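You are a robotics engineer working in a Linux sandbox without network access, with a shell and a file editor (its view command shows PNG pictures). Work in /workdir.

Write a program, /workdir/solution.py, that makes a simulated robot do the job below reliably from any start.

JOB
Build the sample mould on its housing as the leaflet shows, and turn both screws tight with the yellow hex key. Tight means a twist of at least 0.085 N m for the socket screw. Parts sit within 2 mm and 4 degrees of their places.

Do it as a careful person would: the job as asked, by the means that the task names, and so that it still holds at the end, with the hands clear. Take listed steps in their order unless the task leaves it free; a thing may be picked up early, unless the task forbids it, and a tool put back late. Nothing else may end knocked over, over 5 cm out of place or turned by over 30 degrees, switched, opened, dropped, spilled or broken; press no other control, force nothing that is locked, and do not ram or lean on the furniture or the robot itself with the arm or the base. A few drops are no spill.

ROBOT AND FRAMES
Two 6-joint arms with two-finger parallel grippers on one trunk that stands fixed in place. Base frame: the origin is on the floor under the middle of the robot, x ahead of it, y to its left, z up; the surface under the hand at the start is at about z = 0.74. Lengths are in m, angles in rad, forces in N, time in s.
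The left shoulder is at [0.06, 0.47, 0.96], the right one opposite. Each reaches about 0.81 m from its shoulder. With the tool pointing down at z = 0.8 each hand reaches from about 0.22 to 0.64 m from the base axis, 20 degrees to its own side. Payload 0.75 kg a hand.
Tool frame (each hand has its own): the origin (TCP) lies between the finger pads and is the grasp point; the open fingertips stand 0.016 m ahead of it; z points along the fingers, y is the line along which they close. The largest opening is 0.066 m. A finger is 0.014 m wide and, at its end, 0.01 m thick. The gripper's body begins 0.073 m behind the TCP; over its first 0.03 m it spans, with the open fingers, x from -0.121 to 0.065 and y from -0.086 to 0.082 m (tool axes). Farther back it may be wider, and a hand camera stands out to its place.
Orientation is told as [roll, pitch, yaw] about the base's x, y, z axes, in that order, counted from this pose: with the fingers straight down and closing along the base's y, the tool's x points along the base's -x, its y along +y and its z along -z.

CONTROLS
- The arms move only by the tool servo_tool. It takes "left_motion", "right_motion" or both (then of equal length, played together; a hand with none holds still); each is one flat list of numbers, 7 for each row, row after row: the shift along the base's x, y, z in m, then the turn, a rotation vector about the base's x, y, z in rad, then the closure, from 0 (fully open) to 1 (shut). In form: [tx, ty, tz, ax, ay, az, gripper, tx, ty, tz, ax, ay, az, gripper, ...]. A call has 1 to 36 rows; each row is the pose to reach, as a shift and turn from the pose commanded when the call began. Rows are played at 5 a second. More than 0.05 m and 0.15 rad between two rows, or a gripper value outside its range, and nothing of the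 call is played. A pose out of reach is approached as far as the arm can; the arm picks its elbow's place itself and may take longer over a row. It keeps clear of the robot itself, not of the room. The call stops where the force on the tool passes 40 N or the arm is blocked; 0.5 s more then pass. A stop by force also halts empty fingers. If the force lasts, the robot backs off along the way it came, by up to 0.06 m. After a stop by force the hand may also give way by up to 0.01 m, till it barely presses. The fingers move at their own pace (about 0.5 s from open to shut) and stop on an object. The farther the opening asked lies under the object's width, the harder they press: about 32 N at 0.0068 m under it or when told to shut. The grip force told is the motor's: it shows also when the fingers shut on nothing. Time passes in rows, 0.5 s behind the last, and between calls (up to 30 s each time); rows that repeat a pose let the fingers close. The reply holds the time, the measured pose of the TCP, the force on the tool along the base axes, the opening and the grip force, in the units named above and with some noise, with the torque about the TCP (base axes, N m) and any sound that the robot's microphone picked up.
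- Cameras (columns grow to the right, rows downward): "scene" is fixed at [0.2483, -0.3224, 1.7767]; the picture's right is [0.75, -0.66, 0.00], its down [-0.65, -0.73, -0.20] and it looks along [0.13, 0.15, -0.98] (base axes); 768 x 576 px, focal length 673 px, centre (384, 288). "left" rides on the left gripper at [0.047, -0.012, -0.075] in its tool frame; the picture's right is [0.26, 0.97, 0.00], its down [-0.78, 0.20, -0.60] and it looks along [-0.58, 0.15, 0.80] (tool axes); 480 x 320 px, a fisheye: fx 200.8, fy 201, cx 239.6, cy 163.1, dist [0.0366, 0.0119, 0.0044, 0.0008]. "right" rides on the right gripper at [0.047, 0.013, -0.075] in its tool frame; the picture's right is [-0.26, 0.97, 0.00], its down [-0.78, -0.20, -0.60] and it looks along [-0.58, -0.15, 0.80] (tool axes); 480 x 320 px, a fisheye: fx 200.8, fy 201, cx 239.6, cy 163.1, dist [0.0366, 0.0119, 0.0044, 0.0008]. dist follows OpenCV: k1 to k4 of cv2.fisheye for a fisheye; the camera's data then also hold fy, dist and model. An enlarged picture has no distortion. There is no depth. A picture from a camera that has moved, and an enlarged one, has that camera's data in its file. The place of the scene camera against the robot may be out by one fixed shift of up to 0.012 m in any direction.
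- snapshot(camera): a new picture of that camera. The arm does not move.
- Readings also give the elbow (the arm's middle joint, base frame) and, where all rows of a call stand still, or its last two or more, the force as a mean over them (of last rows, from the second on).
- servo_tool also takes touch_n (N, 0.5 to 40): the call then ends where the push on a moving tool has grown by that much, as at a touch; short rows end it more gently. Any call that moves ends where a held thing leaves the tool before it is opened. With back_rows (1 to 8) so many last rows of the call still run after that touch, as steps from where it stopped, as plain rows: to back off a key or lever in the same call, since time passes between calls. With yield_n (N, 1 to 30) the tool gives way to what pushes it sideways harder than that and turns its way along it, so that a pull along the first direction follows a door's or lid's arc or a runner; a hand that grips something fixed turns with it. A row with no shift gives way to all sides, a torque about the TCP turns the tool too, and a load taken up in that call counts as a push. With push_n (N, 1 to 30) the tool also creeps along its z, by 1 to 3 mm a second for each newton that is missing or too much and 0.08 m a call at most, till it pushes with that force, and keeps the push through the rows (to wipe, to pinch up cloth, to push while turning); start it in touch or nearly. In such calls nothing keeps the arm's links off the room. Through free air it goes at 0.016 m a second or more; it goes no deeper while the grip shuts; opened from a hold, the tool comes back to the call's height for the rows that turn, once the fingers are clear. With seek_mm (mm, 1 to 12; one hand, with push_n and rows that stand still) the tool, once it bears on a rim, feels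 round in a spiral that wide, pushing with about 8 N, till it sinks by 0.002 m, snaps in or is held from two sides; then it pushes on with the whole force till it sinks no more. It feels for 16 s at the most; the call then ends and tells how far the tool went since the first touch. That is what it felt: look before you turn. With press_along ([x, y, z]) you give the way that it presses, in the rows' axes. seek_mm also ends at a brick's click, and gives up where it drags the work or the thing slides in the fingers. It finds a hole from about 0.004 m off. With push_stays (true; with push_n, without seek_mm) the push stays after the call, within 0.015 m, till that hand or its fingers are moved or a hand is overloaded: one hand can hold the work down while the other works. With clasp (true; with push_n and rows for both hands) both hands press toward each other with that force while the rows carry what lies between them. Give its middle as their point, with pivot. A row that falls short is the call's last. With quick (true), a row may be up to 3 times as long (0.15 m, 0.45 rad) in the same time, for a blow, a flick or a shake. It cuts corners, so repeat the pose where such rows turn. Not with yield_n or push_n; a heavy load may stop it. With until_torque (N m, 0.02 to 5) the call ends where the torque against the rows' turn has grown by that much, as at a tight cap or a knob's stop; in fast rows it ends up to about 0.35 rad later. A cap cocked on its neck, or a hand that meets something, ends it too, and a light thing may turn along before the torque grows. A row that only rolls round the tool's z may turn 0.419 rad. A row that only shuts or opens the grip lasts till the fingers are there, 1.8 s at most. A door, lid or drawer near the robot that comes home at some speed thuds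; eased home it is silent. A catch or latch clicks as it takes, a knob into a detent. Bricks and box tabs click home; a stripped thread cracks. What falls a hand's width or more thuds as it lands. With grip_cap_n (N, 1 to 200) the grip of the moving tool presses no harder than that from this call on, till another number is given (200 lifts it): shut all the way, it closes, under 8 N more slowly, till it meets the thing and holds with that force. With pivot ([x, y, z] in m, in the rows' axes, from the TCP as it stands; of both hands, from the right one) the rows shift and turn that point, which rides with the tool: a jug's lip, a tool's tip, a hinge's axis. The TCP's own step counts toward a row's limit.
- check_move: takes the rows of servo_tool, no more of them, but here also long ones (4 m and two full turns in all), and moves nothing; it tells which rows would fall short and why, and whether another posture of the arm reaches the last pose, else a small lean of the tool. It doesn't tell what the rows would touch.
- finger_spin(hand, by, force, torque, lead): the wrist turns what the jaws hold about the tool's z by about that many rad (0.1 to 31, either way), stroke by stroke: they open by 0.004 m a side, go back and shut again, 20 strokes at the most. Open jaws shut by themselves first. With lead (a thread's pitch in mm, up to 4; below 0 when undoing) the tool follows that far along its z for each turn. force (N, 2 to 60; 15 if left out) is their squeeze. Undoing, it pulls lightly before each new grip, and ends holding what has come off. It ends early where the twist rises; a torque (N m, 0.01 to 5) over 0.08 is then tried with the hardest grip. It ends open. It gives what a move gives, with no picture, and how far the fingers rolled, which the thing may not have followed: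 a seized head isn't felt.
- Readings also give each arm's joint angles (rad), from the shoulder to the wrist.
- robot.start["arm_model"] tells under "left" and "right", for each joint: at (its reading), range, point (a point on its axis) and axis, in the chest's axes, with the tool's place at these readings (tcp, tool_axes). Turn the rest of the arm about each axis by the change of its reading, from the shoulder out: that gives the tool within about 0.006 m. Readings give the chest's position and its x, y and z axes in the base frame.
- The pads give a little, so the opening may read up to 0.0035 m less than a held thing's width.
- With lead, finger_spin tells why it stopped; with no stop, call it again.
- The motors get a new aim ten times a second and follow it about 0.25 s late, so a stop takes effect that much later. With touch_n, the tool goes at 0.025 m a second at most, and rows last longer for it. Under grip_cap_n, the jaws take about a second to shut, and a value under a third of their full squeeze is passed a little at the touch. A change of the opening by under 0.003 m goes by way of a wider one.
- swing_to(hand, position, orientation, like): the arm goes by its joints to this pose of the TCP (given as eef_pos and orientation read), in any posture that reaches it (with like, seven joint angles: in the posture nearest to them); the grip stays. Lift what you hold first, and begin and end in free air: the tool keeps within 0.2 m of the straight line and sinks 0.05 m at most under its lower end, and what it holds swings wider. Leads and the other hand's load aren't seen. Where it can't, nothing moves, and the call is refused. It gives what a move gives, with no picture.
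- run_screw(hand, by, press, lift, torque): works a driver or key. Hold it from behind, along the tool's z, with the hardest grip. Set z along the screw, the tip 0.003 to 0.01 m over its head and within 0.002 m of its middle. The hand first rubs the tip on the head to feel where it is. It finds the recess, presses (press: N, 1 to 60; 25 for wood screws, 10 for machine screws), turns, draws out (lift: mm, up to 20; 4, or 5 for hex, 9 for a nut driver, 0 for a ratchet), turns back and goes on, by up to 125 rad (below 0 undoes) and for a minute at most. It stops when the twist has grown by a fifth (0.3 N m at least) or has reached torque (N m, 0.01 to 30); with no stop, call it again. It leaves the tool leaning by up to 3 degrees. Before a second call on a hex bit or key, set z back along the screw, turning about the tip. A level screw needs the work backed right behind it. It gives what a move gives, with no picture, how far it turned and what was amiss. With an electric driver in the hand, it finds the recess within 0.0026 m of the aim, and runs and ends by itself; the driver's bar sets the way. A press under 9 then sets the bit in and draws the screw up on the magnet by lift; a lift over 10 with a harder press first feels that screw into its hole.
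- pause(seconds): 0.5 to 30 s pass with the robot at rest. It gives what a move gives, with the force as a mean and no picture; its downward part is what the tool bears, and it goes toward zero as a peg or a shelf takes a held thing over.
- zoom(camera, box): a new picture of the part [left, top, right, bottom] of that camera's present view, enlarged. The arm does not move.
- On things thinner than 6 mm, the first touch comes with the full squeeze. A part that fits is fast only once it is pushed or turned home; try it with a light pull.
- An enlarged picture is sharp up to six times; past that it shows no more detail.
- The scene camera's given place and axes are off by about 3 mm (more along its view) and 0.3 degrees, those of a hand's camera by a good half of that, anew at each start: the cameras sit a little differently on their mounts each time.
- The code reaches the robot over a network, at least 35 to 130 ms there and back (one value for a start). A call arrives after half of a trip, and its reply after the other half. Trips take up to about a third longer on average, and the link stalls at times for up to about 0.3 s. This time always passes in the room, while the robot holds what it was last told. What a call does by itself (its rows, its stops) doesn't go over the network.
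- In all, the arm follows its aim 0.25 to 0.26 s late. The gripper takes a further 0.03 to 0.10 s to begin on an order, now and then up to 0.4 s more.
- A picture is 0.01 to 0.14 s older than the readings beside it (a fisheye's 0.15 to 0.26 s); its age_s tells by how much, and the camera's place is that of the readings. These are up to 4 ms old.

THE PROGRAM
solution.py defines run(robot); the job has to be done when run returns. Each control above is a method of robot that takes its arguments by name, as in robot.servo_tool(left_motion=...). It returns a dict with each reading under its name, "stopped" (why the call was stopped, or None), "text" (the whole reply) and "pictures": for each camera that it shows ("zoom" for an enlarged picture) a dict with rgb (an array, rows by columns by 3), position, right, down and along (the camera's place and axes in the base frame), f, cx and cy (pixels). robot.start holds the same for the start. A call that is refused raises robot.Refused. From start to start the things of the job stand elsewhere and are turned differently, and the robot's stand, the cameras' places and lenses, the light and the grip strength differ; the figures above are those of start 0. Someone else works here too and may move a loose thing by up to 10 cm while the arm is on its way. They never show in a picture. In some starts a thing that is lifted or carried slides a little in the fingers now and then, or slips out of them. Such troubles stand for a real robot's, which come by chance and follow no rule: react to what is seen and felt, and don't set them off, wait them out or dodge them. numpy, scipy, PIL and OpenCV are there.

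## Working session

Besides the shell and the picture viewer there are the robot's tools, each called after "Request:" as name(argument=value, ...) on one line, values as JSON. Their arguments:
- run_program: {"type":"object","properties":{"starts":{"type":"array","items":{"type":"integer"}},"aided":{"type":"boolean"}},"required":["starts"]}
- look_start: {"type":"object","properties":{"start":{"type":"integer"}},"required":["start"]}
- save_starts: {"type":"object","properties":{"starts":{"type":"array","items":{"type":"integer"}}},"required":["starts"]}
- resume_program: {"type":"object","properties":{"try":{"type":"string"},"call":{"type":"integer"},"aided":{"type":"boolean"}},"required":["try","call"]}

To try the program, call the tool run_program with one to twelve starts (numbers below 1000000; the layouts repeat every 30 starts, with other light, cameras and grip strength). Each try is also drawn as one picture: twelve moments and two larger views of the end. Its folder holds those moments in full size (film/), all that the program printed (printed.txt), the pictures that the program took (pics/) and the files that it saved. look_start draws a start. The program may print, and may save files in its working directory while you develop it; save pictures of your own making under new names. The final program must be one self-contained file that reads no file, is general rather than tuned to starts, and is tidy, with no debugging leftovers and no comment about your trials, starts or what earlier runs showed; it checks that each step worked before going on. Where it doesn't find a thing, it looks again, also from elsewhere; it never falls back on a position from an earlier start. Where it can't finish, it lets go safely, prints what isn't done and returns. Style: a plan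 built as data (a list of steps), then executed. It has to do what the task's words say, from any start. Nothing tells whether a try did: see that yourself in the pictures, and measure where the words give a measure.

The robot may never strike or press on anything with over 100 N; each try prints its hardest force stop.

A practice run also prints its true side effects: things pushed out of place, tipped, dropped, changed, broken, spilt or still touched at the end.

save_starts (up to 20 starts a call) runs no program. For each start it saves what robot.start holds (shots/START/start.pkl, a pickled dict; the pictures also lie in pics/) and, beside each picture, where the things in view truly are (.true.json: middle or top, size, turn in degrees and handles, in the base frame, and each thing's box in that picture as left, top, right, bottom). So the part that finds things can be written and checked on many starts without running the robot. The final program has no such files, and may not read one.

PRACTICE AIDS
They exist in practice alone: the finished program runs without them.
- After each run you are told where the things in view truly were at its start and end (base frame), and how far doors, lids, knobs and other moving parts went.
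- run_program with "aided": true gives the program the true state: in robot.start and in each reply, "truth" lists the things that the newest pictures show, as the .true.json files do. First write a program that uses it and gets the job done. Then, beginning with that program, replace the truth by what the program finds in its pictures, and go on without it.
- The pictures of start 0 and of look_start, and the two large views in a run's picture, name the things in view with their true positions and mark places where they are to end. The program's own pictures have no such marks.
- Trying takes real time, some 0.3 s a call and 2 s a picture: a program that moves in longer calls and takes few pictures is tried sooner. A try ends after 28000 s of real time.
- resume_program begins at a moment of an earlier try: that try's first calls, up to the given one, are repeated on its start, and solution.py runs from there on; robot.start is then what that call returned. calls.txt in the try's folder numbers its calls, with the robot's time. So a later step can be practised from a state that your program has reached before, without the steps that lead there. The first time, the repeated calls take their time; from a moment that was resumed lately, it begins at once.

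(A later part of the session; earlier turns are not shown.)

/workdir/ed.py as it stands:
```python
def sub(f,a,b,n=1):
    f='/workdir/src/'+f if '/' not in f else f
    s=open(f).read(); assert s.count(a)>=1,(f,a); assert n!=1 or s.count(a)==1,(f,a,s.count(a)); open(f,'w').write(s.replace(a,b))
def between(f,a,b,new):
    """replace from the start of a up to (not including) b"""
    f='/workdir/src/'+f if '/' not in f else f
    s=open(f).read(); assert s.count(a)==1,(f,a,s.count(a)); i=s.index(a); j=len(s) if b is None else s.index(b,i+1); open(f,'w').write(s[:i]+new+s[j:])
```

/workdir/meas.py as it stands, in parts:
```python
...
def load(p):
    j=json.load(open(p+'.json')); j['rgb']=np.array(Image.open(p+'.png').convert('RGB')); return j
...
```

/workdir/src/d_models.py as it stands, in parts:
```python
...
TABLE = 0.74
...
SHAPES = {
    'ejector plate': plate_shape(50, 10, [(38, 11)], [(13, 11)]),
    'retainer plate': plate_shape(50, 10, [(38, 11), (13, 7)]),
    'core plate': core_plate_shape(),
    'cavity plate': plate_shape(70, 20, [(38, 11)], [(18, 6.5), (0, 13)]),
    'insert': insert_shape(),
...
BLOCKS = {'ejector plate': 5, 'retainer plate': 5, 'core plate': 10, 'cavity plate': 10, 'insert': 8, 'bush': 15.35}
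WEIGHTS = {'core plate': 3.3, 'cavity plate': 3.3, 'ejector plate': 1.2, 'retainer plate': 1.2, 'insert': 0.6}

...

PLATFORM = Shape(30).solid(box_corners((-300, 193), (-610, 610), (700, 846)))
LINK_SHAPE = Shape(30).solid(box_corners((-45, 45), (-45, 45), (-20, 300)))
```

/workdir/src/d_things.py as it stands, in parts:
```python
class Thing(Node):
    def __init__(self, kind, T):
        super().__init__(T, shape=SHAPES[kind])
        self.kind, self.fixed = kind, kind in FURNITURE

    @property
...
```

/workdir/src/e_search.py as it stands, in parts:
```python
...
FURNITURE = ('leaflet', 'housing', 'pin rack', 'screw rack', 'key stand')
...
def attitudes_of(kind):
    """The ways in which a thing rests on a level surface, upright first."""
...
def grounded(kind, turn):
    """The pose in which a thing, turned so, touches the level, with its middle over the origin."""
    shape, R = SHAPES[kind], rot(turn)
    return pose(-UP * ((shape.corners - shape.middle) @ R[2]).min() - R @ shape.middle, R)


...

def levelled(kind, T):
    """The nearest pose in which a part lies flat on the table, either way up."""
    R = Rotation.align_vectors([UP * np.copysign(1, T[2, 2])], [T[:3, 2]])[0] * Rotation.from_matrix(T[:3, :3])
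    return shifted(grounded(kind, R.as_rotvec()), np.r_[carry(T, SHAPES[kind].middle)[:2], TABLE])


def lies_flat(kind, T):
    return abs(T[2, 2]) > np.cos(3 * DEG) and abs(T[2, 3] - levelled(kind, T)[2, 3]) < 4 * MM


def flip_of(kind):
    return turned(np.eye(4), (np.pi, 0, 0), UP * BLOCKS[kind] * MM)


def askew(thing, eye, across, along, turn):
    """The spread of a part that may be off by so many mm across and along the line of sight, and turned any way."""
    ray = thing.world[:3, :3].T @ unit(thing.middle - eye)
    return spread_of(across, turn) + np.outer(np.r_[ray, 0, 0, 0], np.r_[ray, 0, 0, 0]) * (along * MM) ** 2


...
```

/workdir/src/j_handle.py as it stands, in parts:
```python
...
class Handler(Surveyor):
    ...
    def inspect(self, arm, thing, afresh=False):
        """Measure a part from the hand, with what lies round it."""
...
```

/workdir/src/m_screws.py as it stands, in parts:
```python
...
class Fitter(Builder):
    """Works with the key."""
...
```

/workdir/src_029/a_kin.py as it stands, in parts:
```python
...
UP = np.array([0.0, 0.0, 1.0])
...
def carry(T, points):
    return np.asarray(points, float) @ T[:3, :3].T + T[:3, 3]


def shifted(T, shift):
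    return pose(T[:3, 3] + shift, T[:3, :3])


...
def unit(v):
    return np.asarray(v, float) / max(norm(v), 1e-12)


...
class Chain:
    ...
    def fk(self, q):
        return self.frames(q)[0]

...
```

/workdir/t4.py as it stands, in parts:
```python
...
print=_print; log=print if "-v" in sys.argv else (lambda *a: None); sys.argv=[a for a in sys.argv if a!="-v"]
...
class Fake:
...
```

```bash
cd /workdir; cat src/m_screws.py src/y_dev.py
```

```text
# ---------------------------------------------------------------- turning the screws

HEADINGS = np.arange(72) * 5 * DEG
KEY_SEAT = Seat('key', 0, 4, (45,), 0.3)
PITCH = 1 * MM
SEATED_FOOT = 5.2 * MM
PRESS = 5.0
STOP_TWIST = 0.3
TIGHT_TWIST = 0.2


def widest_sweep(cell, arm, grip, screw):
    """The first and last heading of the longest clockwise stroke that the arm can give the key on this screw."""
    head = carry(screw.T, UP * 0.02)
    tools = np.array([[cell.housing.world @ flat(head + UP * lift, -angle) @ grip for angle in HEADINGS]
                      for lift in (-0.008, 0.008)])
    obstacles, q = cell.obstacles(), arm.chain.postures(tools[0])
    hand, best = hand_shape(16, arm.sign), (0, 0, 0)
    costs = strain(arm, tools).max(0)
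    for k in np.flatnonzero(costs < 9):
        if obstacles.room([(hand, tools[0, k])], 0.015) < 0.015:
            costs[k] = np.inf
    for limit in (4.5, 9):
        linked = (np.maximum(costs, np.roll(costs, -1)) < limit) & (np.abs(np.roll(q, -1, 0) - q).max(1) < 0.45)
        for first in range(len(linked)):
            count = np.argmin(np.roll(linked, -first))
            best = max(best, (count, -HEADINGS[first], -HEADINGS[first] - count * HEADINGS[1]))
        if best[0] >= 16:
            break
    return best[1:]


class Driving:
    """Turns one screw down with the held key, stroke by stroke. Places are in mm, in the housing's axes."""

    def __init__(self, cell, arm, screw):
        self.cell, self.arm, self.key, self.screw = cell, arm, arm.held, screw
        self.first, self.last = widest_sweep(cell, arm, inv(self.key.T), screw)
        self.angle, self.held_at, self.idle = self.first, self.key.T, [0.2]

    @property
    def head(self):
        return carry(self.screw.T, UP * 0.02) / MM

    @property
    def tip(self):
        """Where the key's tip is, from the middle of the head's top."""
        return (inv(self.cell.housing.world) @ self.key.world)[:3, 3] / MM - self.head

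    @property
    def turns_left(self):
        return (self.screw.T[2, 3] - self.cell.all_of('bush')[0].T[2, 3] - SEATED_FOOT) / PITCH

    def aim(self, height, angle=None):
        place = flat((self.head + UP * height) * MM, self.angle if angle is None else angle)
        return self.cell.housing.world @ place @ inv(self.key.T)

    def postures(self, heights, angles):
        path = [self.arm.joints_for(self.aim(height, angle)) for height, angle in np.broadcast(heights, angles)]
        if any(q is None for q in path):
            raise Trouble('the screw is out of reach')
        return path

    def sweep(self, angle, height, stride, **stops):
        angles = np.linspace(self.angle, angle, int(abs(angle - self.angle) / stride) + 2)
        try:
            self.arm.follow(self.postures(height, angles[1:]), **stops)
        finally:
            roll = np.array(self.postures(height, angles))
            near = angles[np.abs(roll - self.arm.q).sum(1).argmin()]
            self.angle = near + wrap(yaw_of(inv(self.cell.housing.world) @ self.key.world) - near)

    def measure(self):
        cell = self.cell
        cell.belief.loosen(self.screw, spread_of((0.15, 0.15, 0.3), (0.3, 0.3, 0)))
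        points = carry(cell.housing.world, (self.head + box_corners((-30, 30), (-25, 25), (-25, 35))) * MM)
        cell.watch(self.arm, [t for t in cell.things if t is self.key or cell.housing in t.lineage()], points,
                   [self.key] + cell.all_of('cavity plate'))
        if norm(gap(self.held_at, self.key.T)[3:]) > 0.2 or norm(
                carry(self.key.T, UP * 0.096) - carry(self.held_at, UP * 0.096)) > 0.008:
            raise Trouble('the key has slid in the fingers')

    def sink(self):
        """Set the tip on the middle of the head; did it get there?"""
        for count in range(16):
            height, astray = self.tip[2], norm(self.tip[:2]) - 0.3 - 0.04 * count
            if height < 0.8 and astray < 0.5 or height < -1:
                break
            if height > 6:
                self.arm.step_to(self.postures(3, self.angle)[0], free=False)
            else:
                step = min(2.5 + 0.2 * count, height + 1 - 1.5 * astray)
                self.arm.creep(self.aim(height - step), self.key.T[:3, 3])
        return norm(self.tip[:2]) < 2 and self.tip[2] < 2.5

    def turn(self, angle, stride, **stops):
        """Press and turn towards this heading; did something stop it?"""
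        before, self.arm.press = self.angle, PRESS
        try:
            self.sweep(angle, max(self.tip[2] - 1, -4), stride, **stops)
            return False
        except Stopped:
            return True
        finally:
            self.arm.press = 0.0
            turns = np.clip(self.turns_left, 0, (before - self.angle) / (2 * np.pi))
            self.screw.T = shifted(self.screw.T, -UP * PITCH * turns)

    def stroke(self):
        """Turn the key as far as it goes; return the twist with which the screw then holds against it."""
        if not self.turn(self.last, 0.11, until_torque=STOP_TWIST):
            self.state('turned')
            self.idle.append(self.arm.wrench[5])
            return 0.0
        self.state('stopped')
        if self.tip[2] > -1.5 or self.turns_left > 1.5:
            return 0.0
        with suppress(Trouble):
            self.turn(self.angle - 0.14, 0.03)
        self.state('pushed', np.median(self.idle))
        return (self.arm.wrench[5] - np.median(self.idle)) * (self.tip[2] < -1.5)

    def lift(self):
        """Turn back into the play of the hex, where the key does not jam, and draw it out."""
        low = self.tip[2]
        for count, back in enumerate((4, 3, -3, 5, -4, 5)):
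            self.arm.rest()
            self.angle, high = self.angle + back * DEG, 7 + count
            self.arm.follow(self.postures([low, low, (low + high) / 2, high, high], self.angle))
            self.state('lifted')
            if self.tip[2] > 4:
                return
        raise Trouble('the key does not come out of the screw')

    def come_free(self):
        """Draw the key out of a screw that is about down, and see that the mould has not come along."""
        for _ in range(2):
            self.lift()
            with suppress(Trouble):
                return self.measure()
            self.arm.follow(self.postures([3, 0, -3, -3], self.angle))
        self.lift()
        self.measure()

    def approach(self):
        cell, arm = self.cell, self.arm
        cell.travel(arm, self.aim(15))
        marks = carry(cell.housing.world, (self.head + box_corners((-6, 6), (-6, 6), (1,))) * MM)
        cell.post_helper(arm, marks, [self.aim(0, angle) for angle in np.linspace(self.first, self.last, 8)])
        self.measure()
        arm.glide(self.aim(6), 0.006)

    def run(self):
        """Tight is a screw whose head is seen to be down, and that holds against the key that sits in it."""
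        self.approach()
        misses = holds = 0
        for _ in range(int(12 * 2 * np.pi / (self.first - self.last)) + 8):
            self.measure()
            self.state('measured')
            misses = 0 if self.sink() else misses + 1
            if misses > 3:
                break
            twist = 0.0 if misses else self.stroke()
            if self.turns_left < 0.6 or twist:
                self.come_free()
                self.state('free', twist)
                holds += twist > TIGHT_TWIST
                if holds > (self.turns_left > 0.6):
                    return
            else:
                self.lift()
            self.sweep(self.first, 9, 0.13)
        self.lift()
        raise Trouble('the screw does not get tight')


class Fitter(Builder):
    """Works with the key."""

    def screws(self):
        return sorted((screw for screw in self.all_of('screw') if screw.parent is self.housing), key=lambda s: s.T[0, 3])

    def the_key(self):
        if not self.all_of('key'):
            self.find('key')
        if not self.all_of('key'):
            raise Trouble('the key is not to be seen')
        return self.all_of('key')[0]

    def take_key(self):
        """Take the key from its stand with the grip that gives the longest strokes."""
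        key, stand = self.the_key(), self.all_of('key stand')[0]
        source = Station(self.arms, 'key', key.world, self.obstacles([key], 0), 0.056, (16, 8))
        options = []
        for choice in range(len(source.least)):
            arm, grip = self.arms[choice // len(source.grips)], source.grips[choice % len(source.grips)]
            stop = source.stop_for(choice)
            if stop:
                span = min(np.ptp(widest_sweep(self, arm, grip.T, screw)) for screw in self.screws())
                options.append((span - 0.03 * source.least[choice], span, choice, source.hop(choice, stop, stop, 0)))
        if not options or max(options)[1] < 62 * DEG:
            raise Trouble('no grip on the key reaches the screws')
        self.key_home = flat(UP * KEY_SEAT.z * MM, yaw_of(inv(stand.world) @ key.world))
        self.pick(key, max(options)[-1])

    def tighten(self, number):
        if self.the_key().parent not in self.arms:
            self.take_key()
        Driving(self, self.the_key().parent, self.screws()[number]).run()

    def return_key(self):
        key = self.the_key()
        if key.parent in self.arms:
            hop = key.parent.hop
            insertion = Insertion(self, hop, KEY_SEAT, self.key_home)
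            insertion.approach()
            insertion.run()
            self.inspect(hop.arm, key)

    def put_back(self, arm, look):
        if arm.held.kind != 'key':
            return super().put_back(arm, look)
        self.withdraw(arm)
        self.return_key()

    def clear_hands(self):
        for arm in sorted(self.arms, key=lambda arm: arm.held is None):
            self.free_hand(arm)

    def recover(self):
        """After trouble: shun the last pose a little, free the hands and find the things anew."""
        if self.errand:
            self.errand[0].mishaps.append(self.errand[1])
        self.clear_hands()
        self.look_into_seat()
        self.survey()


import pickle, time, os, sys, traceback
LOGF = open('log.txt', 'w')
CALLS = [0]
NOW = [0.0]
BUDGET = [3500]
class OverBudget(BaseException): pass
def mmdeg(g): return np.round(np.r_[g[:3] / MM, g[3:] / DEG], 2)
np.set_printoptions(precision=4, suppress=True, linewidth=200)
def log(*a):
    print(f'[{CALLS[0]} {NOW[0]:.0f}s]', *a, file=LOGF, flush=True)
class Spy:
    def __init__(s, robot):
        s.r = robot; s.start = robot.start; s.Refused = robot.Refused; s.truth = robot.start.get('truth')
    def __getattr__(s, n):
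        f = getattr(s.r, n)
        def g(**k):
            if CALLS[0] > BUDGET[0]: raise OverBudget()
            r = f(**k); CALLS[0] += 1; NOW[0] = r.get('time') or NOW[0]; s.last = r
            if r.get('truth'): s.truth = r['truth']
            if r.get('stopped'): log('STOPPED', n, r['stopped'])
            for line in r.get('text', '').split('\n'):
                if any(w in line for w in ('sound', 'heard', 'short', 'reach')): log('NOTE', line[:200])
            return r
        return g
def overlay(view, things, blockers=()):
    im = np.ascontiguousarray(view.rgb.astype(np.uint8))
    for t in things:
        tr = Trace(view, t, list(dict.fromkeys(list(things) + list(blockers))), [], 5)
        for p in tr.pixels: cv2.circle(im, tuple(np.round(p * 16).astype(int).tolist()), 10, (255, 0, 255), -1, cv2.LINE_AA, 4)
    return im
os.makedirs('ov', exist_ok=True)
_zoom = Cell.zoom
def zoom(s, camera, *a):
    v = _zoom(s, camera, *a); v.tag = f'{CALLS[0]:04d}_{camera[0]}'; v.shown = []
    return v
Cell.zoom = zoom
_run = Fit.run
def frun(s, *a, **k):
    t0 = time.process_time(); _run(s, *a, **k)
    if all(hasattr(v, 'tag') for v in s.views) and not QUIET[0]:
        off = s.offset().reshape(-1, 6)
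        log('fit', [v.tag for v in s.views], f'Q={s.quality():.2f} cpu={time.process_time() - t0:.1f}',
            ' '.join(f"{getattr(t, 'kind', '?')[:7]}:{s.quality([t]):.2f}/{s.seen.get(t, 0)}" for t in s.things if s.seen.get(t, 0)),
            '|', ' '.join(f"{getattr(n, 'kind', getattr(n, 'side', 'cam'))[:7]}{np.round(mmdeg(o), 1).tolist()}" for n, o in zip(s.free, off) if np.abs(mmdeg(o)).max() > 0.5))
        for v in s.views:
            v.shown = list(dict.fromkeys(v.shown + s.things))
            cv2.imwrite(f'ov/{v.tag}.jpg', overlay(v, v.shown, s.blockers)[..., ::-1], [1, 88])
    return s
QUIET = [False]
Fit.run = frun
NAMES = {'ejector plate': 'ejector plate', 'retainer plate': 'retainer plate', 'core plate': 'core plate', 'core insert': 'insert',
         'cavity plate': 'cavity plate', 'sprue bush': 'bush', 'ejector pin': 'pin', 'return spring': 'spring', 'socket screw': 'screw'}
def from_truth(cell, tr=None):
    tr = tr or cell.robot.start['truth']
    pin = max((t['centre'] for t in tr if t['name'] == 'ejector pin'), key=lambda c: c[1]); o = np.array([pin[0], pin[1], TABLE])
    for kind, d in (('housing', (.17, -.205)), ('pin rack', (0, -.055)), ('screw rack', (-.015, -.475)), ('key stand', (.09, -.585))):
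        cell.add(kind, flat(o + [*d, 0], -90 * DEG), spread_of((1, 1, .05), (.02, .02, .3)) if kind != 'screw rack' else spread_of((8, 8, .05), (.02, .02, .3)))
    cell.add('key', flat([0, 0, .004], 0), spread_of((1, 1, .1), (1, 1, 2))).parent = cell.all_of('key stand')[0]
    cell.add('leaflet', flat(o + [.46, -.205, 0], -90 * DEG), spread_of(1, 1)).fixed = True
    for t in tr:
        if t['name'] in NAMES:
            cell.add(NAMES[t['name']], flat([*t['centre'][:2], t['foot_top_z'][0]], t['yaw'] * DEG * (SORTS[NAMES[t['name']]].folds < 12)), spread_of((1, 1, .05), (.1, .1, 1)))
    cell.stocked = True
class _Pk(pickle.Pickler):
    def persistent_id(s, o):
        if isinstance(o, Spy): return ('robot', 0)
        if isinstance(o, type) and globals().get(o.__name__) is o: return ('cls', o.__name__)
        if isinstance(o, Shape):
            for k, v in SHAPES.items():
                if v is o: return ('shape', k)
            return ('none', 0)
        if isinstance(o, View): return ('none', 0)
def checkpoint(cell, name, extra=None):
    with open(f'ck_{name}.pkl', 'wb') as f: _Pk(f).dump((cell, CALLS[0], extra))
    log('CHECKPOINT', name, CALLS[0])
Hop.__new__.__defaults__ = (0, 0)
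def restore(path, robot):
    class U(pickle.Unpickler):
        def persistent_load(s, p):
            return {'robot': lambda: robot, 'cls': lambda: globals()[p[1]], 'shape': lambda: SHAPES[p[1]], 'none': lambda: None}[p[0]]()
    cell, CALLS[0], extra = U(open(path, 'rb')).load()
    for arm in cell.arms: arm.shape = hand_shape(round(arm.width / MM), arm.sign); arm.__dict__.setdefault('mishaps', [])
    cell.__dict__.setdefault('errand', None); cell.__dict__.setdefault('filled', []); cell.__dict__.setdefault('seat', None)
    return cell, extra
def describe(chain):
    if not chain: return 'none'
    def one(s): return f"{np.round(s.T[:2, 3], 2).tolist()} dir{np.round(s.tool[:3, 2], 2).tolist()} op{s.opening / MM:.0f}"
    return ' ; '.join(f"{h.arm.side}{' SLIDE' + str(np.round(h.take.station.slide[:2], 2)) if h.take.station.slide.any() else ''} G{np.round((inv(h.take.T) @ h.take.tool)[:3, 3] / MM).tolist()} {one(h.take)} -> {one(h.give)}" for h in chain)
_chain_to = Handler.chain_to
def chain_to(s, thing, goals):
    t0 = time.process_time(); c = _chain_to(s, thing, goals); log('chain', thing.kind, f'cpu={time.process_time() - t0:.1f}', describe(c)); return c
Handler.chain_to = chain_to
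_right = Handler.hop_to_right
def hop_to_right(s, thing):
    t0 = time.process_time(); c = _right(s, thing)
    log('right', thing.kind, np.round(thing.world[:3, 2], 2), f'cpu={time.process_time() - t0:.1f}', describe(c), c and (round(c[0].cost, 1), 'roll', round(np.arcsin((inv(c[0].take.T) @ c[0].take.tool)[2, 1]) / DEG), 'to', np.round(c[0].give.T[2, :3], 2))); return c
Handler.hop_to_right = hop_to_right
_grip = Arm.grip
def grip(s, *a):
    T = s.T; w = _grip(s, *a); log('grip', s.side, round(a[0] / MM, 1), '->', round(w / MM, 1), mmdeg(gap(T, s.T))); return w
Arm.grip = grip

def refind(cell, kind):
    for arm in cell.arms: cell.park(arm)
    cell.robot.snapshot(camera='scene')
    for t in cell.robot.truth:
        if NAMES.get(t['name']) == kind and all(norm(x.middle[:2] - t['centre'][:2]) > .004 for x in cell.all_of(kind)):
            x = max((x for x in cell.all_of(kind) if x.parent is None), key=lambda x: min(norm(x.middle[:2] - u['centre'][:2]) for u in cell.robot.truth if NAMES.get(u['name']) == kind))
            x.T = flat([*t['centre'][:2], t['foot_top_z'][0]], t['yaw'] * DEG); cell.belief.enter(x, resting(x.T)); log('refound', kind, t['centre'])
REC = []
_call = Arm.call
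def call(s, control, **k):
    q0, t0 = s.q, NOW[0]; r = _call(s, control, **k)
    REC.append(dict(n=CALLS[0], side=s.side, control=control, q0=q0, q=s.q, dt=NOW[0] - t0, wrench=s.wrench, held=getattr(s.held, 'kind', None), stopped=r['stopped'], cmd=s.command))
    return r
Arm.call = call
_check = Arm.check
def check(s, r):
    REC[-1]['cmd'] = s.command; _check(s, r)
Arm.check = check
def dump(): pickle.dump(REC, open('rec.pkl', 'wb'))

def tr(cell,name='socket screw'):
    return [(t['centre'],t['yaw'],t['foot_top_z']) for t in cell.robot.truth or [] if t['name']==name]
def state(s,*a):
    L=inv(s.cell.housing.world)@s.key.world
    log(*a,'tip',np.round(s.tip,2),'yaw',round(s.angle/DEG,1),'lean',np.round(L[:2,2]/DEG,1),'lag',np.round((s.arm.q-s.arm.command)*1e3,1),'w',s.arm.wrench,'width',s.arm.width,'left',round(s.turns_left*360))
    if a[0]=='measured' and s.cell.robot.truth: log('   truth',tr(s.cell))
Driving.state=state

_carry_out, _main, _print = carry_out, run, print
def print(*a, **k):
    if not k: log('PRINT', *a); a = [' '.join(map(str, a))[:110]]
    _print(*a, **k)
def carry_out(fitter, step):
    log('#####', step.title, f'cpu={time.process_time():.0f}')
    ok = _carry_out(fitter, step); checkpoint(fitter, str([s.title for s in PLAN].index(step.title))); dump(); return ok
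def run(robot):
    try: _main(Spy(robot))
    except OverBudget: dump(); _print('over budget')
    log('END', f'cpu={time.process_time():.0f}'); _print(f'calls {CALLS[0]} time {NOW[0]:.0f} cpu {time.process_time():.0f}')
_scan = Surveyor.scan
def scan(s):
    v = _scan(s); cv2.imwrite(f'ov/{CALLS[0]:04d}_scan.jpg', v.rgb[..., ::-1], [1, 90]); return v
Surveyor.scan = scan
_seek = Surveyor.seek
def seek(s, view, area=None):
    if s.missing() and s.stocked or area is not None:
        checkpoint(s, f'seek{CALLS[0]}', dict(rgb=np.asarray(view.rgb).astype(np.uint8), f=view.f, centre=view.centre, node=view.node, area=area))
    return _seek(s, view, area)
Surveyor.seek = seek
```

```bash
cd /workdir; free -m; ls runs | tail -40 | tr '\n' ' '; echo; for d in runs/02[0-9]_* runs/03*; do [ -f $d/log.txt ] && grep -H -E "has left the|SLID|missed the" $d/log.txt | grep -v FORCED | sed 's/runs\///; s/log.txt://' | cut -c1-170; done | head -80
```

```text
               total        used        free      shared  buff/cache   available
Mem:            3987         275        3802          13          66        3711
Swap:              0           0           0
026_start2 027_start132 027_start134 027_start163 027_start195 027_start226 027_start258 027_start30 027_start34 027_start67 027_start92 027_start98 028_start34 028_start63 028_start92 028_start98 029_start31 029_start35 029_start36 029_start37 029_start38 029_start39 029_start41 029_start47 031_start20 031_start21 031_start22 031_start23 031_start24 031_start901 031_start906 031_start913 032_start20 032_start21 032_start22 032_start23 032_start24 032_start901 032_start906 032_start913 
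026_start10/[24 59s] chain core plate cpu=1.9 left SLIDE[-0.07  0.04] G[-30.0, 0.0, 28.0] [0.65, 0.12] dir[0.64, 0.07, -0.77] op64 -> [0.4, -0.0] dir[-0.32, -0.56, -0.77]
029_start31/[82 170s] PRINT Trouble at "mount the ejector plate": the ejector plate has left the left hand
029_start36/[65 132s] PRINT Trouble at "mount the ejector plate": the ejector plate has left the left hand
029_start38/[285 397s] PRINT Trouble at "mount the retainer plate": the retainer plate has left the right hand
029_start38/[1042 1286s] SLID key [-1.26  0.51 -1.49 -0.26 -0.92  0.77] 0.7152719632156884 0.8215036253241147
029_start38/[1859 2025s] SLID key [-2.54 -1.89 -2.06  0.91 -1.84  0.85] 0.6968923995794449 0.7675320547861582
029_start38/[2069 2218s] SLID key [ 0.69 -0.28 -4.44  0.79 -0.01  0.18] 0.7200548945643 0.7731090415728236
029_start38/[2075 2232s] SLID key [ 1.71  0.17  5.48 -0.14  0.94  0.09] 0.7123016956255563 0.8003752828932232
029_start38/[2593 2696s] SLID key [-0.52 -1.07 -0.42  0.45 -0.28  0.74] 0.7137353676565192 0.7796236337117267
029_start38/[2693 2798s] SLID key [-7.59  0.19 -2.36  0.25 -4.69  0.61] 0.6742361399819985 0.7491328907565087
029_start38/[3781 3793s] SLID key [-2.55 -0.68 -0.49  0.27 -1.47  0.67] 0.6648357004731936 0.7315442725104878
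029_start39/[111 198s] PRINT Trouble at "mount the ejector plate": the ejector plate has left the right hand
029_start39/[332 495s] PRINT Trouble at "mount the retainer plate": the retainer plate has left the right hand
029_start39/[1003 1186s] SLID key [1.27 0.68 1.51 0.27 0.46 0.31] 0.7174285652467612 0.776061080469838
029_start41/[679 838s] SLID core plate [ 5.2   0.05  4.1  -0.13  0.35 -0.24] 0.6678901915807922 0.8582600891480021
029_start41/[693 854s] PRINT Trouble at "mount the core plate": the core plate has left the right hand
029_start41/[825 1044s] SLID cavity plate [-5.88  0.    6.89  0.01 -9.31 -0.1 ] 0.4664461752801191 0.8907123739113586
029_start41/[1149 1432s] SLID key [ 4.19  0.66  0.47 -0.08 -0.04  0.37] 0.731436941018371 0.7817692048328866
029_start41/[1159 1449s] SLID key [-4.41  0.38 -4.91 -0.17 -0.33  0.1 ] 0.6994861201912298 0.7520188703303975
029_start41/[1231 1578s] SLID key [ 3.09  0.6  -1.37 -0.53  0.62 -0.09] 0.6736251048874609 0.7458138978210737
029_start41/[1406 1769s] SLID key [ 2.83 -1.05 -3.3   1.02 -0.88  0.01] 0.5013246861373262 0.5772285450476385
029_start41/[1448 1800s] SLID key [-4.29 -0.73  2.98 -0.09 -2.42 -0.94] 0.6172825427113721 0.6686741595549792
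029_start41/[1616 1972s] SLID key [-0.38 -0.03 -2.75  1.05 -1.58  1.24] 0.7042757941454032 0.7980451261630377
029_start41/[1628 1982s] SLID key [ 1.52 -0.22  3.26  0.    1.19 -0.22] 0.6151551417910759 0.6758564976309868
029_start41/[1704 2070s] SLID key [ 5.89 -0.52  0.5   0.48 -0.   -0.2 ] 0.5782623646448789 0.6542284084724341
029_start41/[1734 2092s] SLID key [ 0.62 -1.76 -1.36  0.52  0.7  -0.89] 0.6939311172920467 0.7663408445159056
031_start913/[64 122s] PRINT Trouble mount the ejector plate the spring has left the left hand
032_start20/[667 853s] PRINT Trouble mount the core plate the insert has left the right hand
032_start21/[741 920s] PRINT Trouble mount the cavity plate the cavity plate has left the right hand
032_start21/[1177 1582s] SLID key [ 4.86  0.35  6.82 -0.26  0.23  0.08] 0.736230711414488 0.7903658222555389
032_start22/[206 366s] SLID pin [ 0.67  0.29 -0.09 -0.37 -3.8  -0.06] 0.6404502789323059 0.8120184344938856
032_start22/[760 1102s] PRINT Trouble mount the retainer plate the retainer plate has left the left hand
032_start22/[1678 2313s] SLID key [ 0.93  1.16  8.04 -0.8   0.71  0.09] 0.6393735591748447 0.7993120223042373
032_start22/[1685 2323s] SLID key [ 0.21 -0.94 -1.99  0.8   0.08 -0.03] 0.6655471636602569 0.7257851746690015
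032_start22/[1890 2667s] SLID key [-0.28  0.6   5.67 -0.38 -0.17 -0.12] 0.7008014150085567 0.7926591550456644
032_start22/[1923 2735s] SLID key [-2.12  1.02  7.9  -0.52 -1.28  0.19] 0.5155502623259521 0.7247454112868504
032_start901/[62 126s] PRINT Trouble mount the ejector plate the ejector plate has left the left hand
032_start901/[127 204s] PRINT Trouble mount the ejector plate the bush has left the left hand
032_start901/[249 342s] PRINT Trouble mount the ejector plate the left hand missed the spring
032_start901/[336 456s] PRINT Trouble mount the ejector plate the retainer plate has left the left hand
032_start901/[383 504s] PRINT Trouble mount the ejector plate the pin has left the left hand
032_start901/[431 556s] PRINT Trouble mount the ejector plate the pin has left the left hand
032_start906/[103 196s] PRINT Trouble mount the ejector plate the ejector plate has left the right hand
032_start906/[157 276s] PRINT Trouble mount the ejector plate the ejector plate has left the right hand
032_start906/[208 382s] PRINT Trouble mount the ejector plate the ejector plate has left the right hand
032_start906/[277 524s] PRINT Trouble mount the ejector plate the ejector plate has left the right hand
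032_start906/[321 596s] PRINT Trouble mount the ejector plate the bush has left the right hand
032_start906/[365 669s] PRINT Trouble mount the ejector plate the ejector plate has left the right hand
032_start913/[64 123s] PRINT Trouble mount the ejector plate the spring has left the left hand
032_start913/[155 226s] PRINT Trouble mount the ejector plate the ejector plate has left the left hand
032_start913/[197 270s] PRINT Trouble mount the ejector plate the ejector plate has left the left hand
032_start913/[282 370s] PRINT Trouble mount the ejector plate the ejector plate has left the right hand
032_start913/[324 417s] PRINT Trouble mount the ejector plate the ejector plate has left the right hand
032_start913/[457 738s] PRINT Trouble mount the ejector plate the ejector plate has left the right hand
032_start913/[505 811s] PRINT Trouble mount the ejector plate the ejector plate has left the right hand
032_start913/[621 945s] PRINT Trouble stand the first ejector pin the pin has left the right hand
032_start913/[670 1014s] SLID pin [ 0.65 -0.05 -1.93 -0.04 -5.74 -0.05] 0.5113363801606787 0.7052670637364302
032_start913/[672 1018s] PRINT Trouble stand the first ejector pin the pin has left the right hand
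```

```bash
cd /workdir; cat t4.py u1.py smoke.py kl2.py; cat t7.py
```

```text
from dev import *
import os; os.chdir('/tmp'); exec(open('/workdir/src/y_dev.py').read()); os.chdir('/workdir')
print=_print; log=print if "-v" in sys.argv else (lambda *a: None); sys.argv=[a for a in sys.argv if a!="-v"]
SEATS=[s.arguments[0] for s in PLAN[4:16]]
class Fake:
    def __init__(s,n):
        s.start=pickle.load(open(f'shots/{n}/start.pkl','rb')); s.Refused=Exception
        tr={}
        for f in glob.glob(f'shots/{n}/pics/*.true.json'):
            d=json.load(open(f)); d=d if isinstance(d,list) else d.get('things',d)
            for t in d: tr[(t['name'],tuple(t['centre']))]=t
        s.start['truth']=list(tr.values())
if __name__=='__main__':
  for n in map(int,sys.argv[1:]):
    print('=== start',n)
    cell=Fitter(Fake(n)); from_truth(cell)
    for seat in SEATS:
        th=[t for t in cell.all_of(seat.kind) if t.parent is None]
        if not th: continue
        cell.chain_to(th[0],cell.seat_stations(seat,th[0]))
        th[0].parent=cell.housing; th[0].T=pose(np.array([seat.x,0,seat.z])*MM)
from t4 import *
def ld(run,ck):
    cell,e=restore(f'/workdir/runs/{run}/ck_{ck}.pkl',Fake(0))
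    for t in cell.things: t.shape=SHAPES[t.kind]
    return cell
if __name__=='__main__':
  cell=ld('032_start24','trouble1199'); th=[t for t in cell.loose()][0]; print(th.kind,th.middle); arm=cell.arms[1]
  print(arm.chain.limits, arm.chain.hand, arm.chain.upper, arm.chain.fore, arm.chain.crook)
  st=next(cell.sources(th)); print(len(st.grips), np.isfinite(st.least).sum())
  ob=cell.obstacles([th],0)
  for tilt in range(-60,61,10):
    row=[]
    for yaw in range(0,360,30):
        T=tool_pose(th.middle+UP*.003,yaw*DEG,tilt*DEG)@pose(-FINGERTIP); q=arm.chain.ik(T)
        row.append('   --   ' if q is None else f"{ob.room([(hand_shape(17,-1),T)],.02)/MM:3.0f}/{q[4]:.1f}{'*' if np.isfinite(strain(arm,T)) else '!' if arm.chain.room(q)<.03 else ' '}")
    print(f'{tilt:4}',' '.join(row))
"""Runs the whole plan against a toy robot with made-up perception, only to find exceptions. usage: smoke.py LAYOUT SEED FAILRATE"""
from t4 import *
import t4, sys, builtins; _p = builtins.print; _seek, _scan, _zoom = t4._seek, t4._scan, t4._zoom
n, seed, P = int(sys.argv[1]), int(sys.argv[2]), float(sys.argv[3]); rng = np.random.default_rng(seed)
G = sys.modules['t4'].__dict__; D = Fitter.mount.__globals__
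class Refused(Exception): pass
class Toy(Fake):
    def __init__(s, n):
        super().__init__(n); s.Refused = Refused; s.block = {}; s.n = 0; s.tz = 0; s.w = dict(left=WIDEST, right=WIDEST); s.driving = None; s.truth = None
    def reply(s, stopped=None):
        s.n += 1; CALLS[0] = s.n; r = dict(stopped=stopped, text='', pictures={})
        for a in s.cell.arms:
            T = a.chain.fk(s.q[a.side]); k = a.side
            r.update({k + '_eef_pos': T[:3, 3], k + '_orientation': Rotation.from_matrix(T[:3, :3] @ TOOL_DOWN).as_euler('xyz'), k + '_joint angles': np.insert(s.q[k], 2, 0), k + '_grip_width': s.w[k], k + '_wrist_force': np.zeros(3), k + '_torque': UP * s.tz})
        return r
    def move(s, a, c):
        b = a.band(s.q[a.side]) - a.learnt; s.q[a.side] = np.clip(s.q[a.side], c + b[0], c + b[1])
    def servo_tool(s, **k):
        a = s.cell.arms['right_motion' in k]; m = np.reshape(k[a.side + '_motion'], (-1, 7)); assert np.isfinite(m).all() and len(m) <= 36
        s.move(a, a.command); o = (1 - m[-1, 6]) * WIDEST
        if o > s.block.get(a.side, 0) + .002: s.block[a.side] = 0
        if a.held and a.held.kind != 'key' and len(m) > 6 and rng.random() < P * 3: s.block[a.side] = 0; s.fall(a.held)
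        s.w[a.side] = max(o, s.block.get(a.side, 0)); s.tz = 0
        if a.press and s.driving.turns_left < .02: s.tz = 1; return s.reply('torque' if 'until_torque' in k else None)
        return s.reply('force' if rng.random() < P / 10 else None)
    def fall(s, t):
        for _ in range(100):
            at = t.middle * [1, 1, 0] + UP * TABLE + np.r_[rng.normal(size=2) * .06, 0]
            A = leanings_of(t.kind) if t.kind in BLOCKS else attitudes_of(t.kind); A = A[rng.integers(len(A))] if rng.random() < .5 else np.eye(4)
            T = flat(at, rng.random() * 6) @ A
            if s.cell.obstacles([t], 0).room([(t.shape, T)], .01) > 0.002: break
        t.fell = T
    def swing_to(s, hand, like, **k):
        s.move(s.cell.arms[hand == 'right'], np.delete(like, 2)); return s.reply('force' if rng.random() < P / 20 else None)
    def snapshot(s, camera):
        r = s.reply(); r['pictures']['scene'] = s.start['pictures']['scene']; return r
    def zoom(s, camera, box):
        r = s.reply(); r['pictures']['zoom'] = dict(rgb=np.full((576, 768, 3), 100, np.uint8), f=500, cx=384, cy=288); return r
toy = Toy(n); cell = toy.cell = Fitter(toy); toy.q = {a.side: a.q.copy() for a in cell.arms}; from_truth(cell); GONE = []
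def fine(s, *a, **k):
    q = .2 if rng.random() < P else .8 + .1 * rng.random()
    s.seen = dict.fromkeys(s.things, 200); s.support = dict.fromkeys(s.things, 200 * q); s.covariance = s.prior * .5; return s
Fit.run = Fit.fine = fine
_rec = Handler.reconsider
def rec(s, thing, view):
    T = thing.T; _rec(s, thing, view)
    if rng.random() > P: thing.T = T
Handler.reconsider = rec
class Things(list):
    def remove(s, t):
        super().remove(t)
        if not getattr(t, 'ghost', 0): GONE.append((t.kind, getattr(t, 'fell', t.world)))
cell.things = Things(cell.things)
def find(s, kind, known, fallen=False):
    for k, (kk, T) in enumerate(GONE):
        if kk == kind and rng.random() < .7: GONE.pop(k); return [(1.1, T)]
    return []
Search.find = find
_th = Handler.take_hold
def th(s, thing, hop):
    g = hop.arm.grip
    def grip(o, *a):
        if o < hop.width: toy.block[hop.arm.side] = hop.width - .0005
        return g(o, *a)
    hop.arm.grip = grip
    try: _th(s, thing, hop)
    finally: del hop.arm.grip
Handler.take_hold = th
_dr = Driving.__init__
def dr(s, *a): _dr(s, *a); toy.driving = s
Driving.__init__ = dr
_sink = Driving.sink
def sink(s):
    ok = _sink(s); s.arm.glide(s.aim(-2), free=False); return ok
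Driving.sink = sink
Surveyor.seek = _seek; Surveyor.scan = _scan; Cell.zoom = _zoom
for step in PLAN:
    ok = _carry_out(cell, step) if 0 else t4._carry_out(cell, step)
    _p(step.title, ok, toy.n, f'{time.process_time():.0f}s', flush=True)
    if not ok: cell.clear_hands(); break
import sys,re
lo=int(sys.argv[2]); hi=int(sys.argv[3]) if len(sys.argv)>3 else 1e9
for l in open(f'/workdir/runs/{sys.argv[1]}/log.txt'):
    m=re.match(r'\[(\d+) (\d+)s\] (.*)',l)
    if not m or not lo<=int(m[1])<=hi or ' fit ' in l: continue
    t=m[3]; f=lambda k:[float(x) for x in re.findall(r'-?\d+\.?\d*',re.search(k+r' \[(.*?)\]',t)[1])]
    if ' tip ' in t:
        tip,lag,w=f('tip'),f('lag'),f(' w')
        print(m[1],t.split(' tip')[0],f"r{(tip[0]**2+tip[1]**2)**.5:.1f} z{tip[2]:.1f}",'yaw',re.search(r'yaw (\S+)',t)[1],f'lag6 {lag[5]:.0f} tz {w[5]} w',re.search(r'width (\S+)',t)[1],'left',t.split('left')[1].strip())
    elif 'truth' in t: print('     ',re.findall(r'\], (-?\d+)\.0, \[(\S+),',t))
    else: print(m[1],t[:150])
from t4 import *
for n in map(int,sys.argv[1:]):
    cell=Fitter(Fake(n)); from_truth(cell); out=[]
    if n==16: cell.things=[t for t in cell.things if t.kind!='pin']
    for seat in SEATS:
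        th=[t for t in cell.all_of(seat.kind) if t.parent is None]
        if not th: continue
        t0=time.process_time()
        c=cell.chain_to(th[0],cell.seat_stations(seat,th[0])); pre=''
        if not c and 'plate' in seat.kind:
            h,end=cell.best_shove(th[0])
            if h:
                pre=f'shove '; th[0].T=end; c=cell.chain_to(th[0],cell.seat_stations(seat,th[0]))
        out.append(seat.kind[:3]+':'+pre+('NONE' if not c else ''.join(h.arm.side[0] for h in c)+('S' if c[0].take.station.slide.any() else '')+f'{np.arccos(-c[-1].give.tool[2,2])/DEG:.0f}/{c[0].cost:.0f}'+'^'*int(((c[-1].give.station.T[2,3]-TABLE)/MM-seat.z+1)/8)))
        th[0].parent=cell.housing; th[0].T=place_of(seat)
    print(n,np.round(cell.housing.middle[:2],2),' '.join(out),flush=True)
```

```bash
cd /workdir; cat > u6.py <<'E'
from t4 import *
cell=Fitter(Fake(0))
for run,n in [('029_start31',82),('029_start36',65),('029_start38',285),('029_start39',111),('029_start39',332),('029_start41',693),('032_start20',667),('032_start21',741),('032_start22',760)]:
    R=pickle.load(open(f'runs/{run}/rec.pkl','rb')); k=max(i for i,r in enumerate(R) if r['n']<=n and r['held']); 
    j=k
    while j>0 and (R[j-1]['held'] or R[j-1]['side']!=R[k]['side']): j-=1
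    ch=cell.arms[R[k]['side']=='right'].chain
    print(run,n,R[k]['held'],'held for',round(sum(r['dt'] for r in R[j:k+1]),1),'s; last',R[k]['control'],round(R[k]['dt'],1),'from',np.round(ch.fk(R[k]['q0'])[:3,3],3),'to',np.round(ch.fk(R[k]['q'])[:3,3],3),'pick',np.round(ch.fk(R[j]['q0'])[:3,3],3), (R[k]['stopped'] or '')[:50])
E
OMP_NUM_THREADS=1 python3 u6.py; for r in 21:1100:1200 22:1600:1700; do IFS=: read a b c <<<$r; echo == $a; python3 kl2.py 032_start$a $b $c | tail -22; done
```

```text
029_start31 82 ejector plate held for 8.8 s; last servo_tool 5.6 from [0.35  0.324 0.789] to [ 0.326 -0.128  0.847] pick [0.351 0.324 0.763] stopped in row 21 (left hand): the held thing left
029_start36 65 ejector plate held for 19.6 s; last servo_tool 1.8 from [ 0.394 -0.046  0.873] to [ 0.364 -0.068  0.876] pick [0.571 0.135 0.759] stopped in row 7 (left hand): the held thing left 
029_start38 285 retainer plate held for 7.3 s; last servo_tool 3.8 from [0.368 0.093 0.79 ] to [ 0.456 -0.124  0.898] pick [0.368 0.091 0.762] stopped in row 12 (right hand): the held thing lef
029_start39 111 ejector plate held for 11.8 s; last servo_tool 8.7 from [ 0.365 -0.01   0.787] to [ 0.45  -0.197  0.878] pick [ 0.364 -0.012  0.759] stopped in row 34 (right hand): the held thing lef
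029_start39 332 retainer plate held for 6.9 s; last servo_tool 3.0 from [ 0.362 -0.006  0.791] to [ 0.4   -0.067  0.918] pick [ 0.36  -0.009  0.76 ] stopped in row 8 (right hand): the held thing left
029_start41 693 core plate held for 33.6 s; last swing_to 1.2 from [ 0.552 -0.109  0.876] to [ 0.553 -0.109  0.875] pick [ 0.454 -0.014  0.769] stopped (right hand): the held thing left the tool
032_start20 667 insert held for 20.8 s; last servo_tool 6.5 from [ 0.594 -0.176  0.796] to [ 0.31  -0.251  0.787] pick [ 0.593 -0.176  0.762] 
032_start21 741 cavity plate held for 36.1 s; last swing_to 0.8 from [ 0.447 -0.057  0.872] to [ 0.449 -0.058  0.872] pick [ 0.52  -0.362  0.767] stopped (right hand): the held thing left the tool
032_start22 760 retainer plate held for 10.1 s; last servo_tool 5.9 from [0.503 0.229 0.841] to [0.318 0.08  0.887] pick [0.503 0.23  0.8  ] stopped in row 21 (left hand): the held thing left
== 21
1118 measured r1.5 z8.6 yaw -139.9 lag6 -3 tz -0.16 w 0.0147 left 1197
1123 turned r1.0 z-0.0 yaw -310.1 lag6 -9 tz 0.15 w 0.0148 left 1027
1125 lifted r1.9 z8.6 yaw -306.1 lag6 3 tz 0.16 w 0.0148 left 1027
1129 measured r2.9 z9.8 yaw -140.1 lag6 -1 tz -0.08 w 0.0148 left 974
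1147 turned r1.3 z0.3 yaw -310.2 lag6 -6 tz 0.18 w 0.0148 left 804
1149 lifted r1.2 z8.0 yaw -306.2 lag6 3 tz 0.2 w 0.0148 left 804
1153 measured r1.5 z8.2 yaw -140.2 lag6 -1 tz -0.16 w 0.0148 left 718
1171 turned r1.1 z-2.6 yaw -310.0 lag6 -7 tz 0.22 w 0.0148 left 548
1173 lifted r1.0 z10.2 yaw -306.0 lag6 7 tz 0.18 w 0.0148 left 548
1177 SLID key [ 4.86  0.35  6.82 -0.26  0.23  0.08] 0.736230711414488 0.7903658222555389
1177 PRINT Trouble tighten the first screw the key has slid in the fingers
1177 CHECKPOINT trouble1177 1177
1186   room 0.0
1193   room 0.0
1193   lower 48.5 [ 0.2  -0.47  0.   -0.17 -0.16 -0.37] [-0.2  0.3 -2.3] 0
1194   lower 48.8 [-1.27 -0.39 -0.   -0.22  0.03 -0.09] [-9.  -3.3  0.9] 1
1195   lower 48.0 [-1.64 -0.98 -0.   -0.22  0.13  0.08] [0.9 0.9 5. ] 0
1196   lower 47.6 [-1.17 -0.9  -0.   -0.28  0.04  0.03] [-0.3  1.3  4.1] 0
1197   lower 46.9 [-0.97 -0.2  -0.   -0.28  0.04  0.15] [1.2 1.6 4.2] 0
1198   lower 45.7 [-0.3   0.01 -0.   -0.16 -0.15  0.1 ] [-1.3 -1.7  3.6] 0
1199   lower 43.8 [ 0.33  0.02  0.   -0.05 -0.48  0.09] [-8.3 -3.5  0.1] 0
1200   lower 41.8 [-0.17  0.13 -0.    0.07 -0.53  0.36] [-8.3 -4.1  1.8] 0
== 22
1636 lifted r1.2 z6.8 yaw -580.8 lag6 -4 tz 0.03 w 0.0145 left 738
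1642 measured r0.6 z8.7 yaw -250.2 lag6 -3 tz -0.02 w 0.0144 left 773
1650 turned r0.4 z-3.2 yaw -584.7 lag6 -9 tz 0.03 w 0.0145 left 439
1652 lifted r0.3 z6.0 yaw -580.7 lag6 -2 tz 0.03 w 0.0144 left 439
1658 measured r0.7 z9.0 yaw -250.2 lag6 -5 tz 0.0 w 0.0144 left 462
1667 turned r0.7 z-0.5 yaw -584.8 lag6 -6 tz -0.01 w 0.0145 left 128
1669 lifted r1.2 z7.5 yaw -580.8 lag6 -6 tz -0.01 w 0.0145 left 128
1673 free 0.0 r0.4 z7.2 yaw -580.8 lag6 -1 tz -0.02 w 0.0145 left 267
1678 SLID key [ 0.93  1.16  8.04 -0.8   0.71  0.09] 0.6393735591748447 0.7993120223042373
1678 PRINT Trouble tighten the first screw the key has slid in the fingers
1678 CHECKPOINT trouble1678 1678
1685 SLID key [ 0.21 -0.94 -1.99  0.8   0.08 -0.03] 0.6655471636602569 0.7257851746690015
1685   room 0.0
1693   room 0.0
1693   lower 47.0 [ 1.04 -1.65  0.01 -0.95 -0.33  0.17] [ 1.1 -0.8 -2.2] 0
1694   lower 47.0 [ 1.14 -1.46  0.01 -0.95 -0.33  0.17] [-9.6  4.7  0.2] 0
1695   lower 47.1 [ 0.94 -1.07  0.   -0.96 -0.33  0.18] [-8.4  4.3 -0.2] 0
1696   lower 47.1 [ 0.84 -0.68  0.   -0.96 -0.33  0.18] [-8.3  4.4  0.1] 0
1697   lower 45.8 [ 0.11 -0.24  0.   -0.97 -0.32  0.17] [-9.6  3.8 -0.1] 0
1698   lower 45.5 [-0.39  0.25 -0.   -0.97 -0.43  0.18] [-7.4  3.5  0.6] 1
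1699   lower 43.8 [-1.2  -0.48  0.   -1.08 -0.82  0.31] [-13.1   4.9   5.2] 0
1700   lower 40.9 [ 0.03 -0.21  0.   -1.18 -1.33  0.32] [0.3 0.2 5.4] 0
```

```bash
cd /workdir; cp -r src src_032; cat ed.py; cat > p1.py <<'E'
from ed import *
# platform
sub('d_things', "(-300, 193), (-610, 610)", "(-300, 180), (-610, 610)")
sub('d_things', "        self.kind, self.fixed = kind, kind in FURNITURE\n", "        self.kind, self.fixed, self.examined = kind, kind in FURNITURE, False\n")
sub('d_models', "WEIGHTS = {", "REVERSIBLE = ('retainer plate', 'spring')\nROUND = ('pin', 'spring', 'screw')\nWEIGHTS = {")
# search helpers
sub('e_search', '''def askew(''', '''def face_up(kind, T):
    """A plate that is the same on both sides is never upside down."""
    return T @ flip_of(kind) if kind in REVERSIBLE and T[2, 2] < 0 else T


def lain_down(kind, T):
    """The nearest pose in which a round part rests on the table."""
    slope = min((attitude[2, 2] for attitude in attitudes_of(kind)), key=lambda slope: abs(slope - T[2, 2]))
    axis = unit(T[:3, 2] * [1, 1, 0]) * np.sqrt(max(1 - slope ** 2, 0)) + UP * slope
    return laid_along(kind, T, axis)


def askew(''')
between('e_search', 'def levelled(', 'def lies_flat(', '''def laid_along(kind, T, axis):
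    """The nearest pose in which a part touches the table with its z along this axis."""
    R = Rotation.align_vectors([axis], [T[:3, 2]])[0] * Rotation.from_matrix(T[:3, :3])
    return shifted(grounded(kind, R.as_rotvec()), np.r_[carry(T, SHAPES[kind].middle)[:2], TABLE])


def levelled(kind, T):
    """The nearest pose in which a part lies flat on the table, either way up."""
    return laid_along(kind, T, UP * np.copysign(1, T[2, 2]))


''')
E
python3 - <<'E'
import inspect, ed
print(inspect.getsource(ed))
E
```

```text
def sub(f,a,b,n=1):
    f='/workdir/src/'+f if '/' not in f else f
    s=open(f).read(); assert s.count(a)>=1,(f,a); assert n!=1 or s.count(a)==1,(f,a,s.count(a)); open(f,'w').write(s.replace(a,b))
def between(f,a,b,new):
    """replace from the start of a up to (not including) b"""
    f='/workdir/src/'+f if '/' not in f else f
    s=open(f).read(); assert s.count(a)==1,(f,a,s.count(a)); i=s.index(a); j=len(s) if b is None else s.index(b,i+1); open(f,'w').write(s[:i]+new+s[j:])
def sub(f,a,b,n=1):
    f='/workdir/src/'+f if '/' not in f else f
    s=open(f).read(); assert s.count(a)>=1,(f,a); assert n!=1 or s.count(a)==1,(f,a,s.count(a)); open(f,'w').write(s.replace(a,b))
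def between(f,a,b,new):
    """replace from the start of a up to (not including) b"""
    f='/workdir/src/'+f if '/' not in f else f
    s=open(f).read(); assert s.count(a)==1,(f,a,s.count(a)); i=s.index(a); j=len(s) if b is None else s.index(b,i+1); open(f,'w').write(s[:i]+new+s[j:])
```

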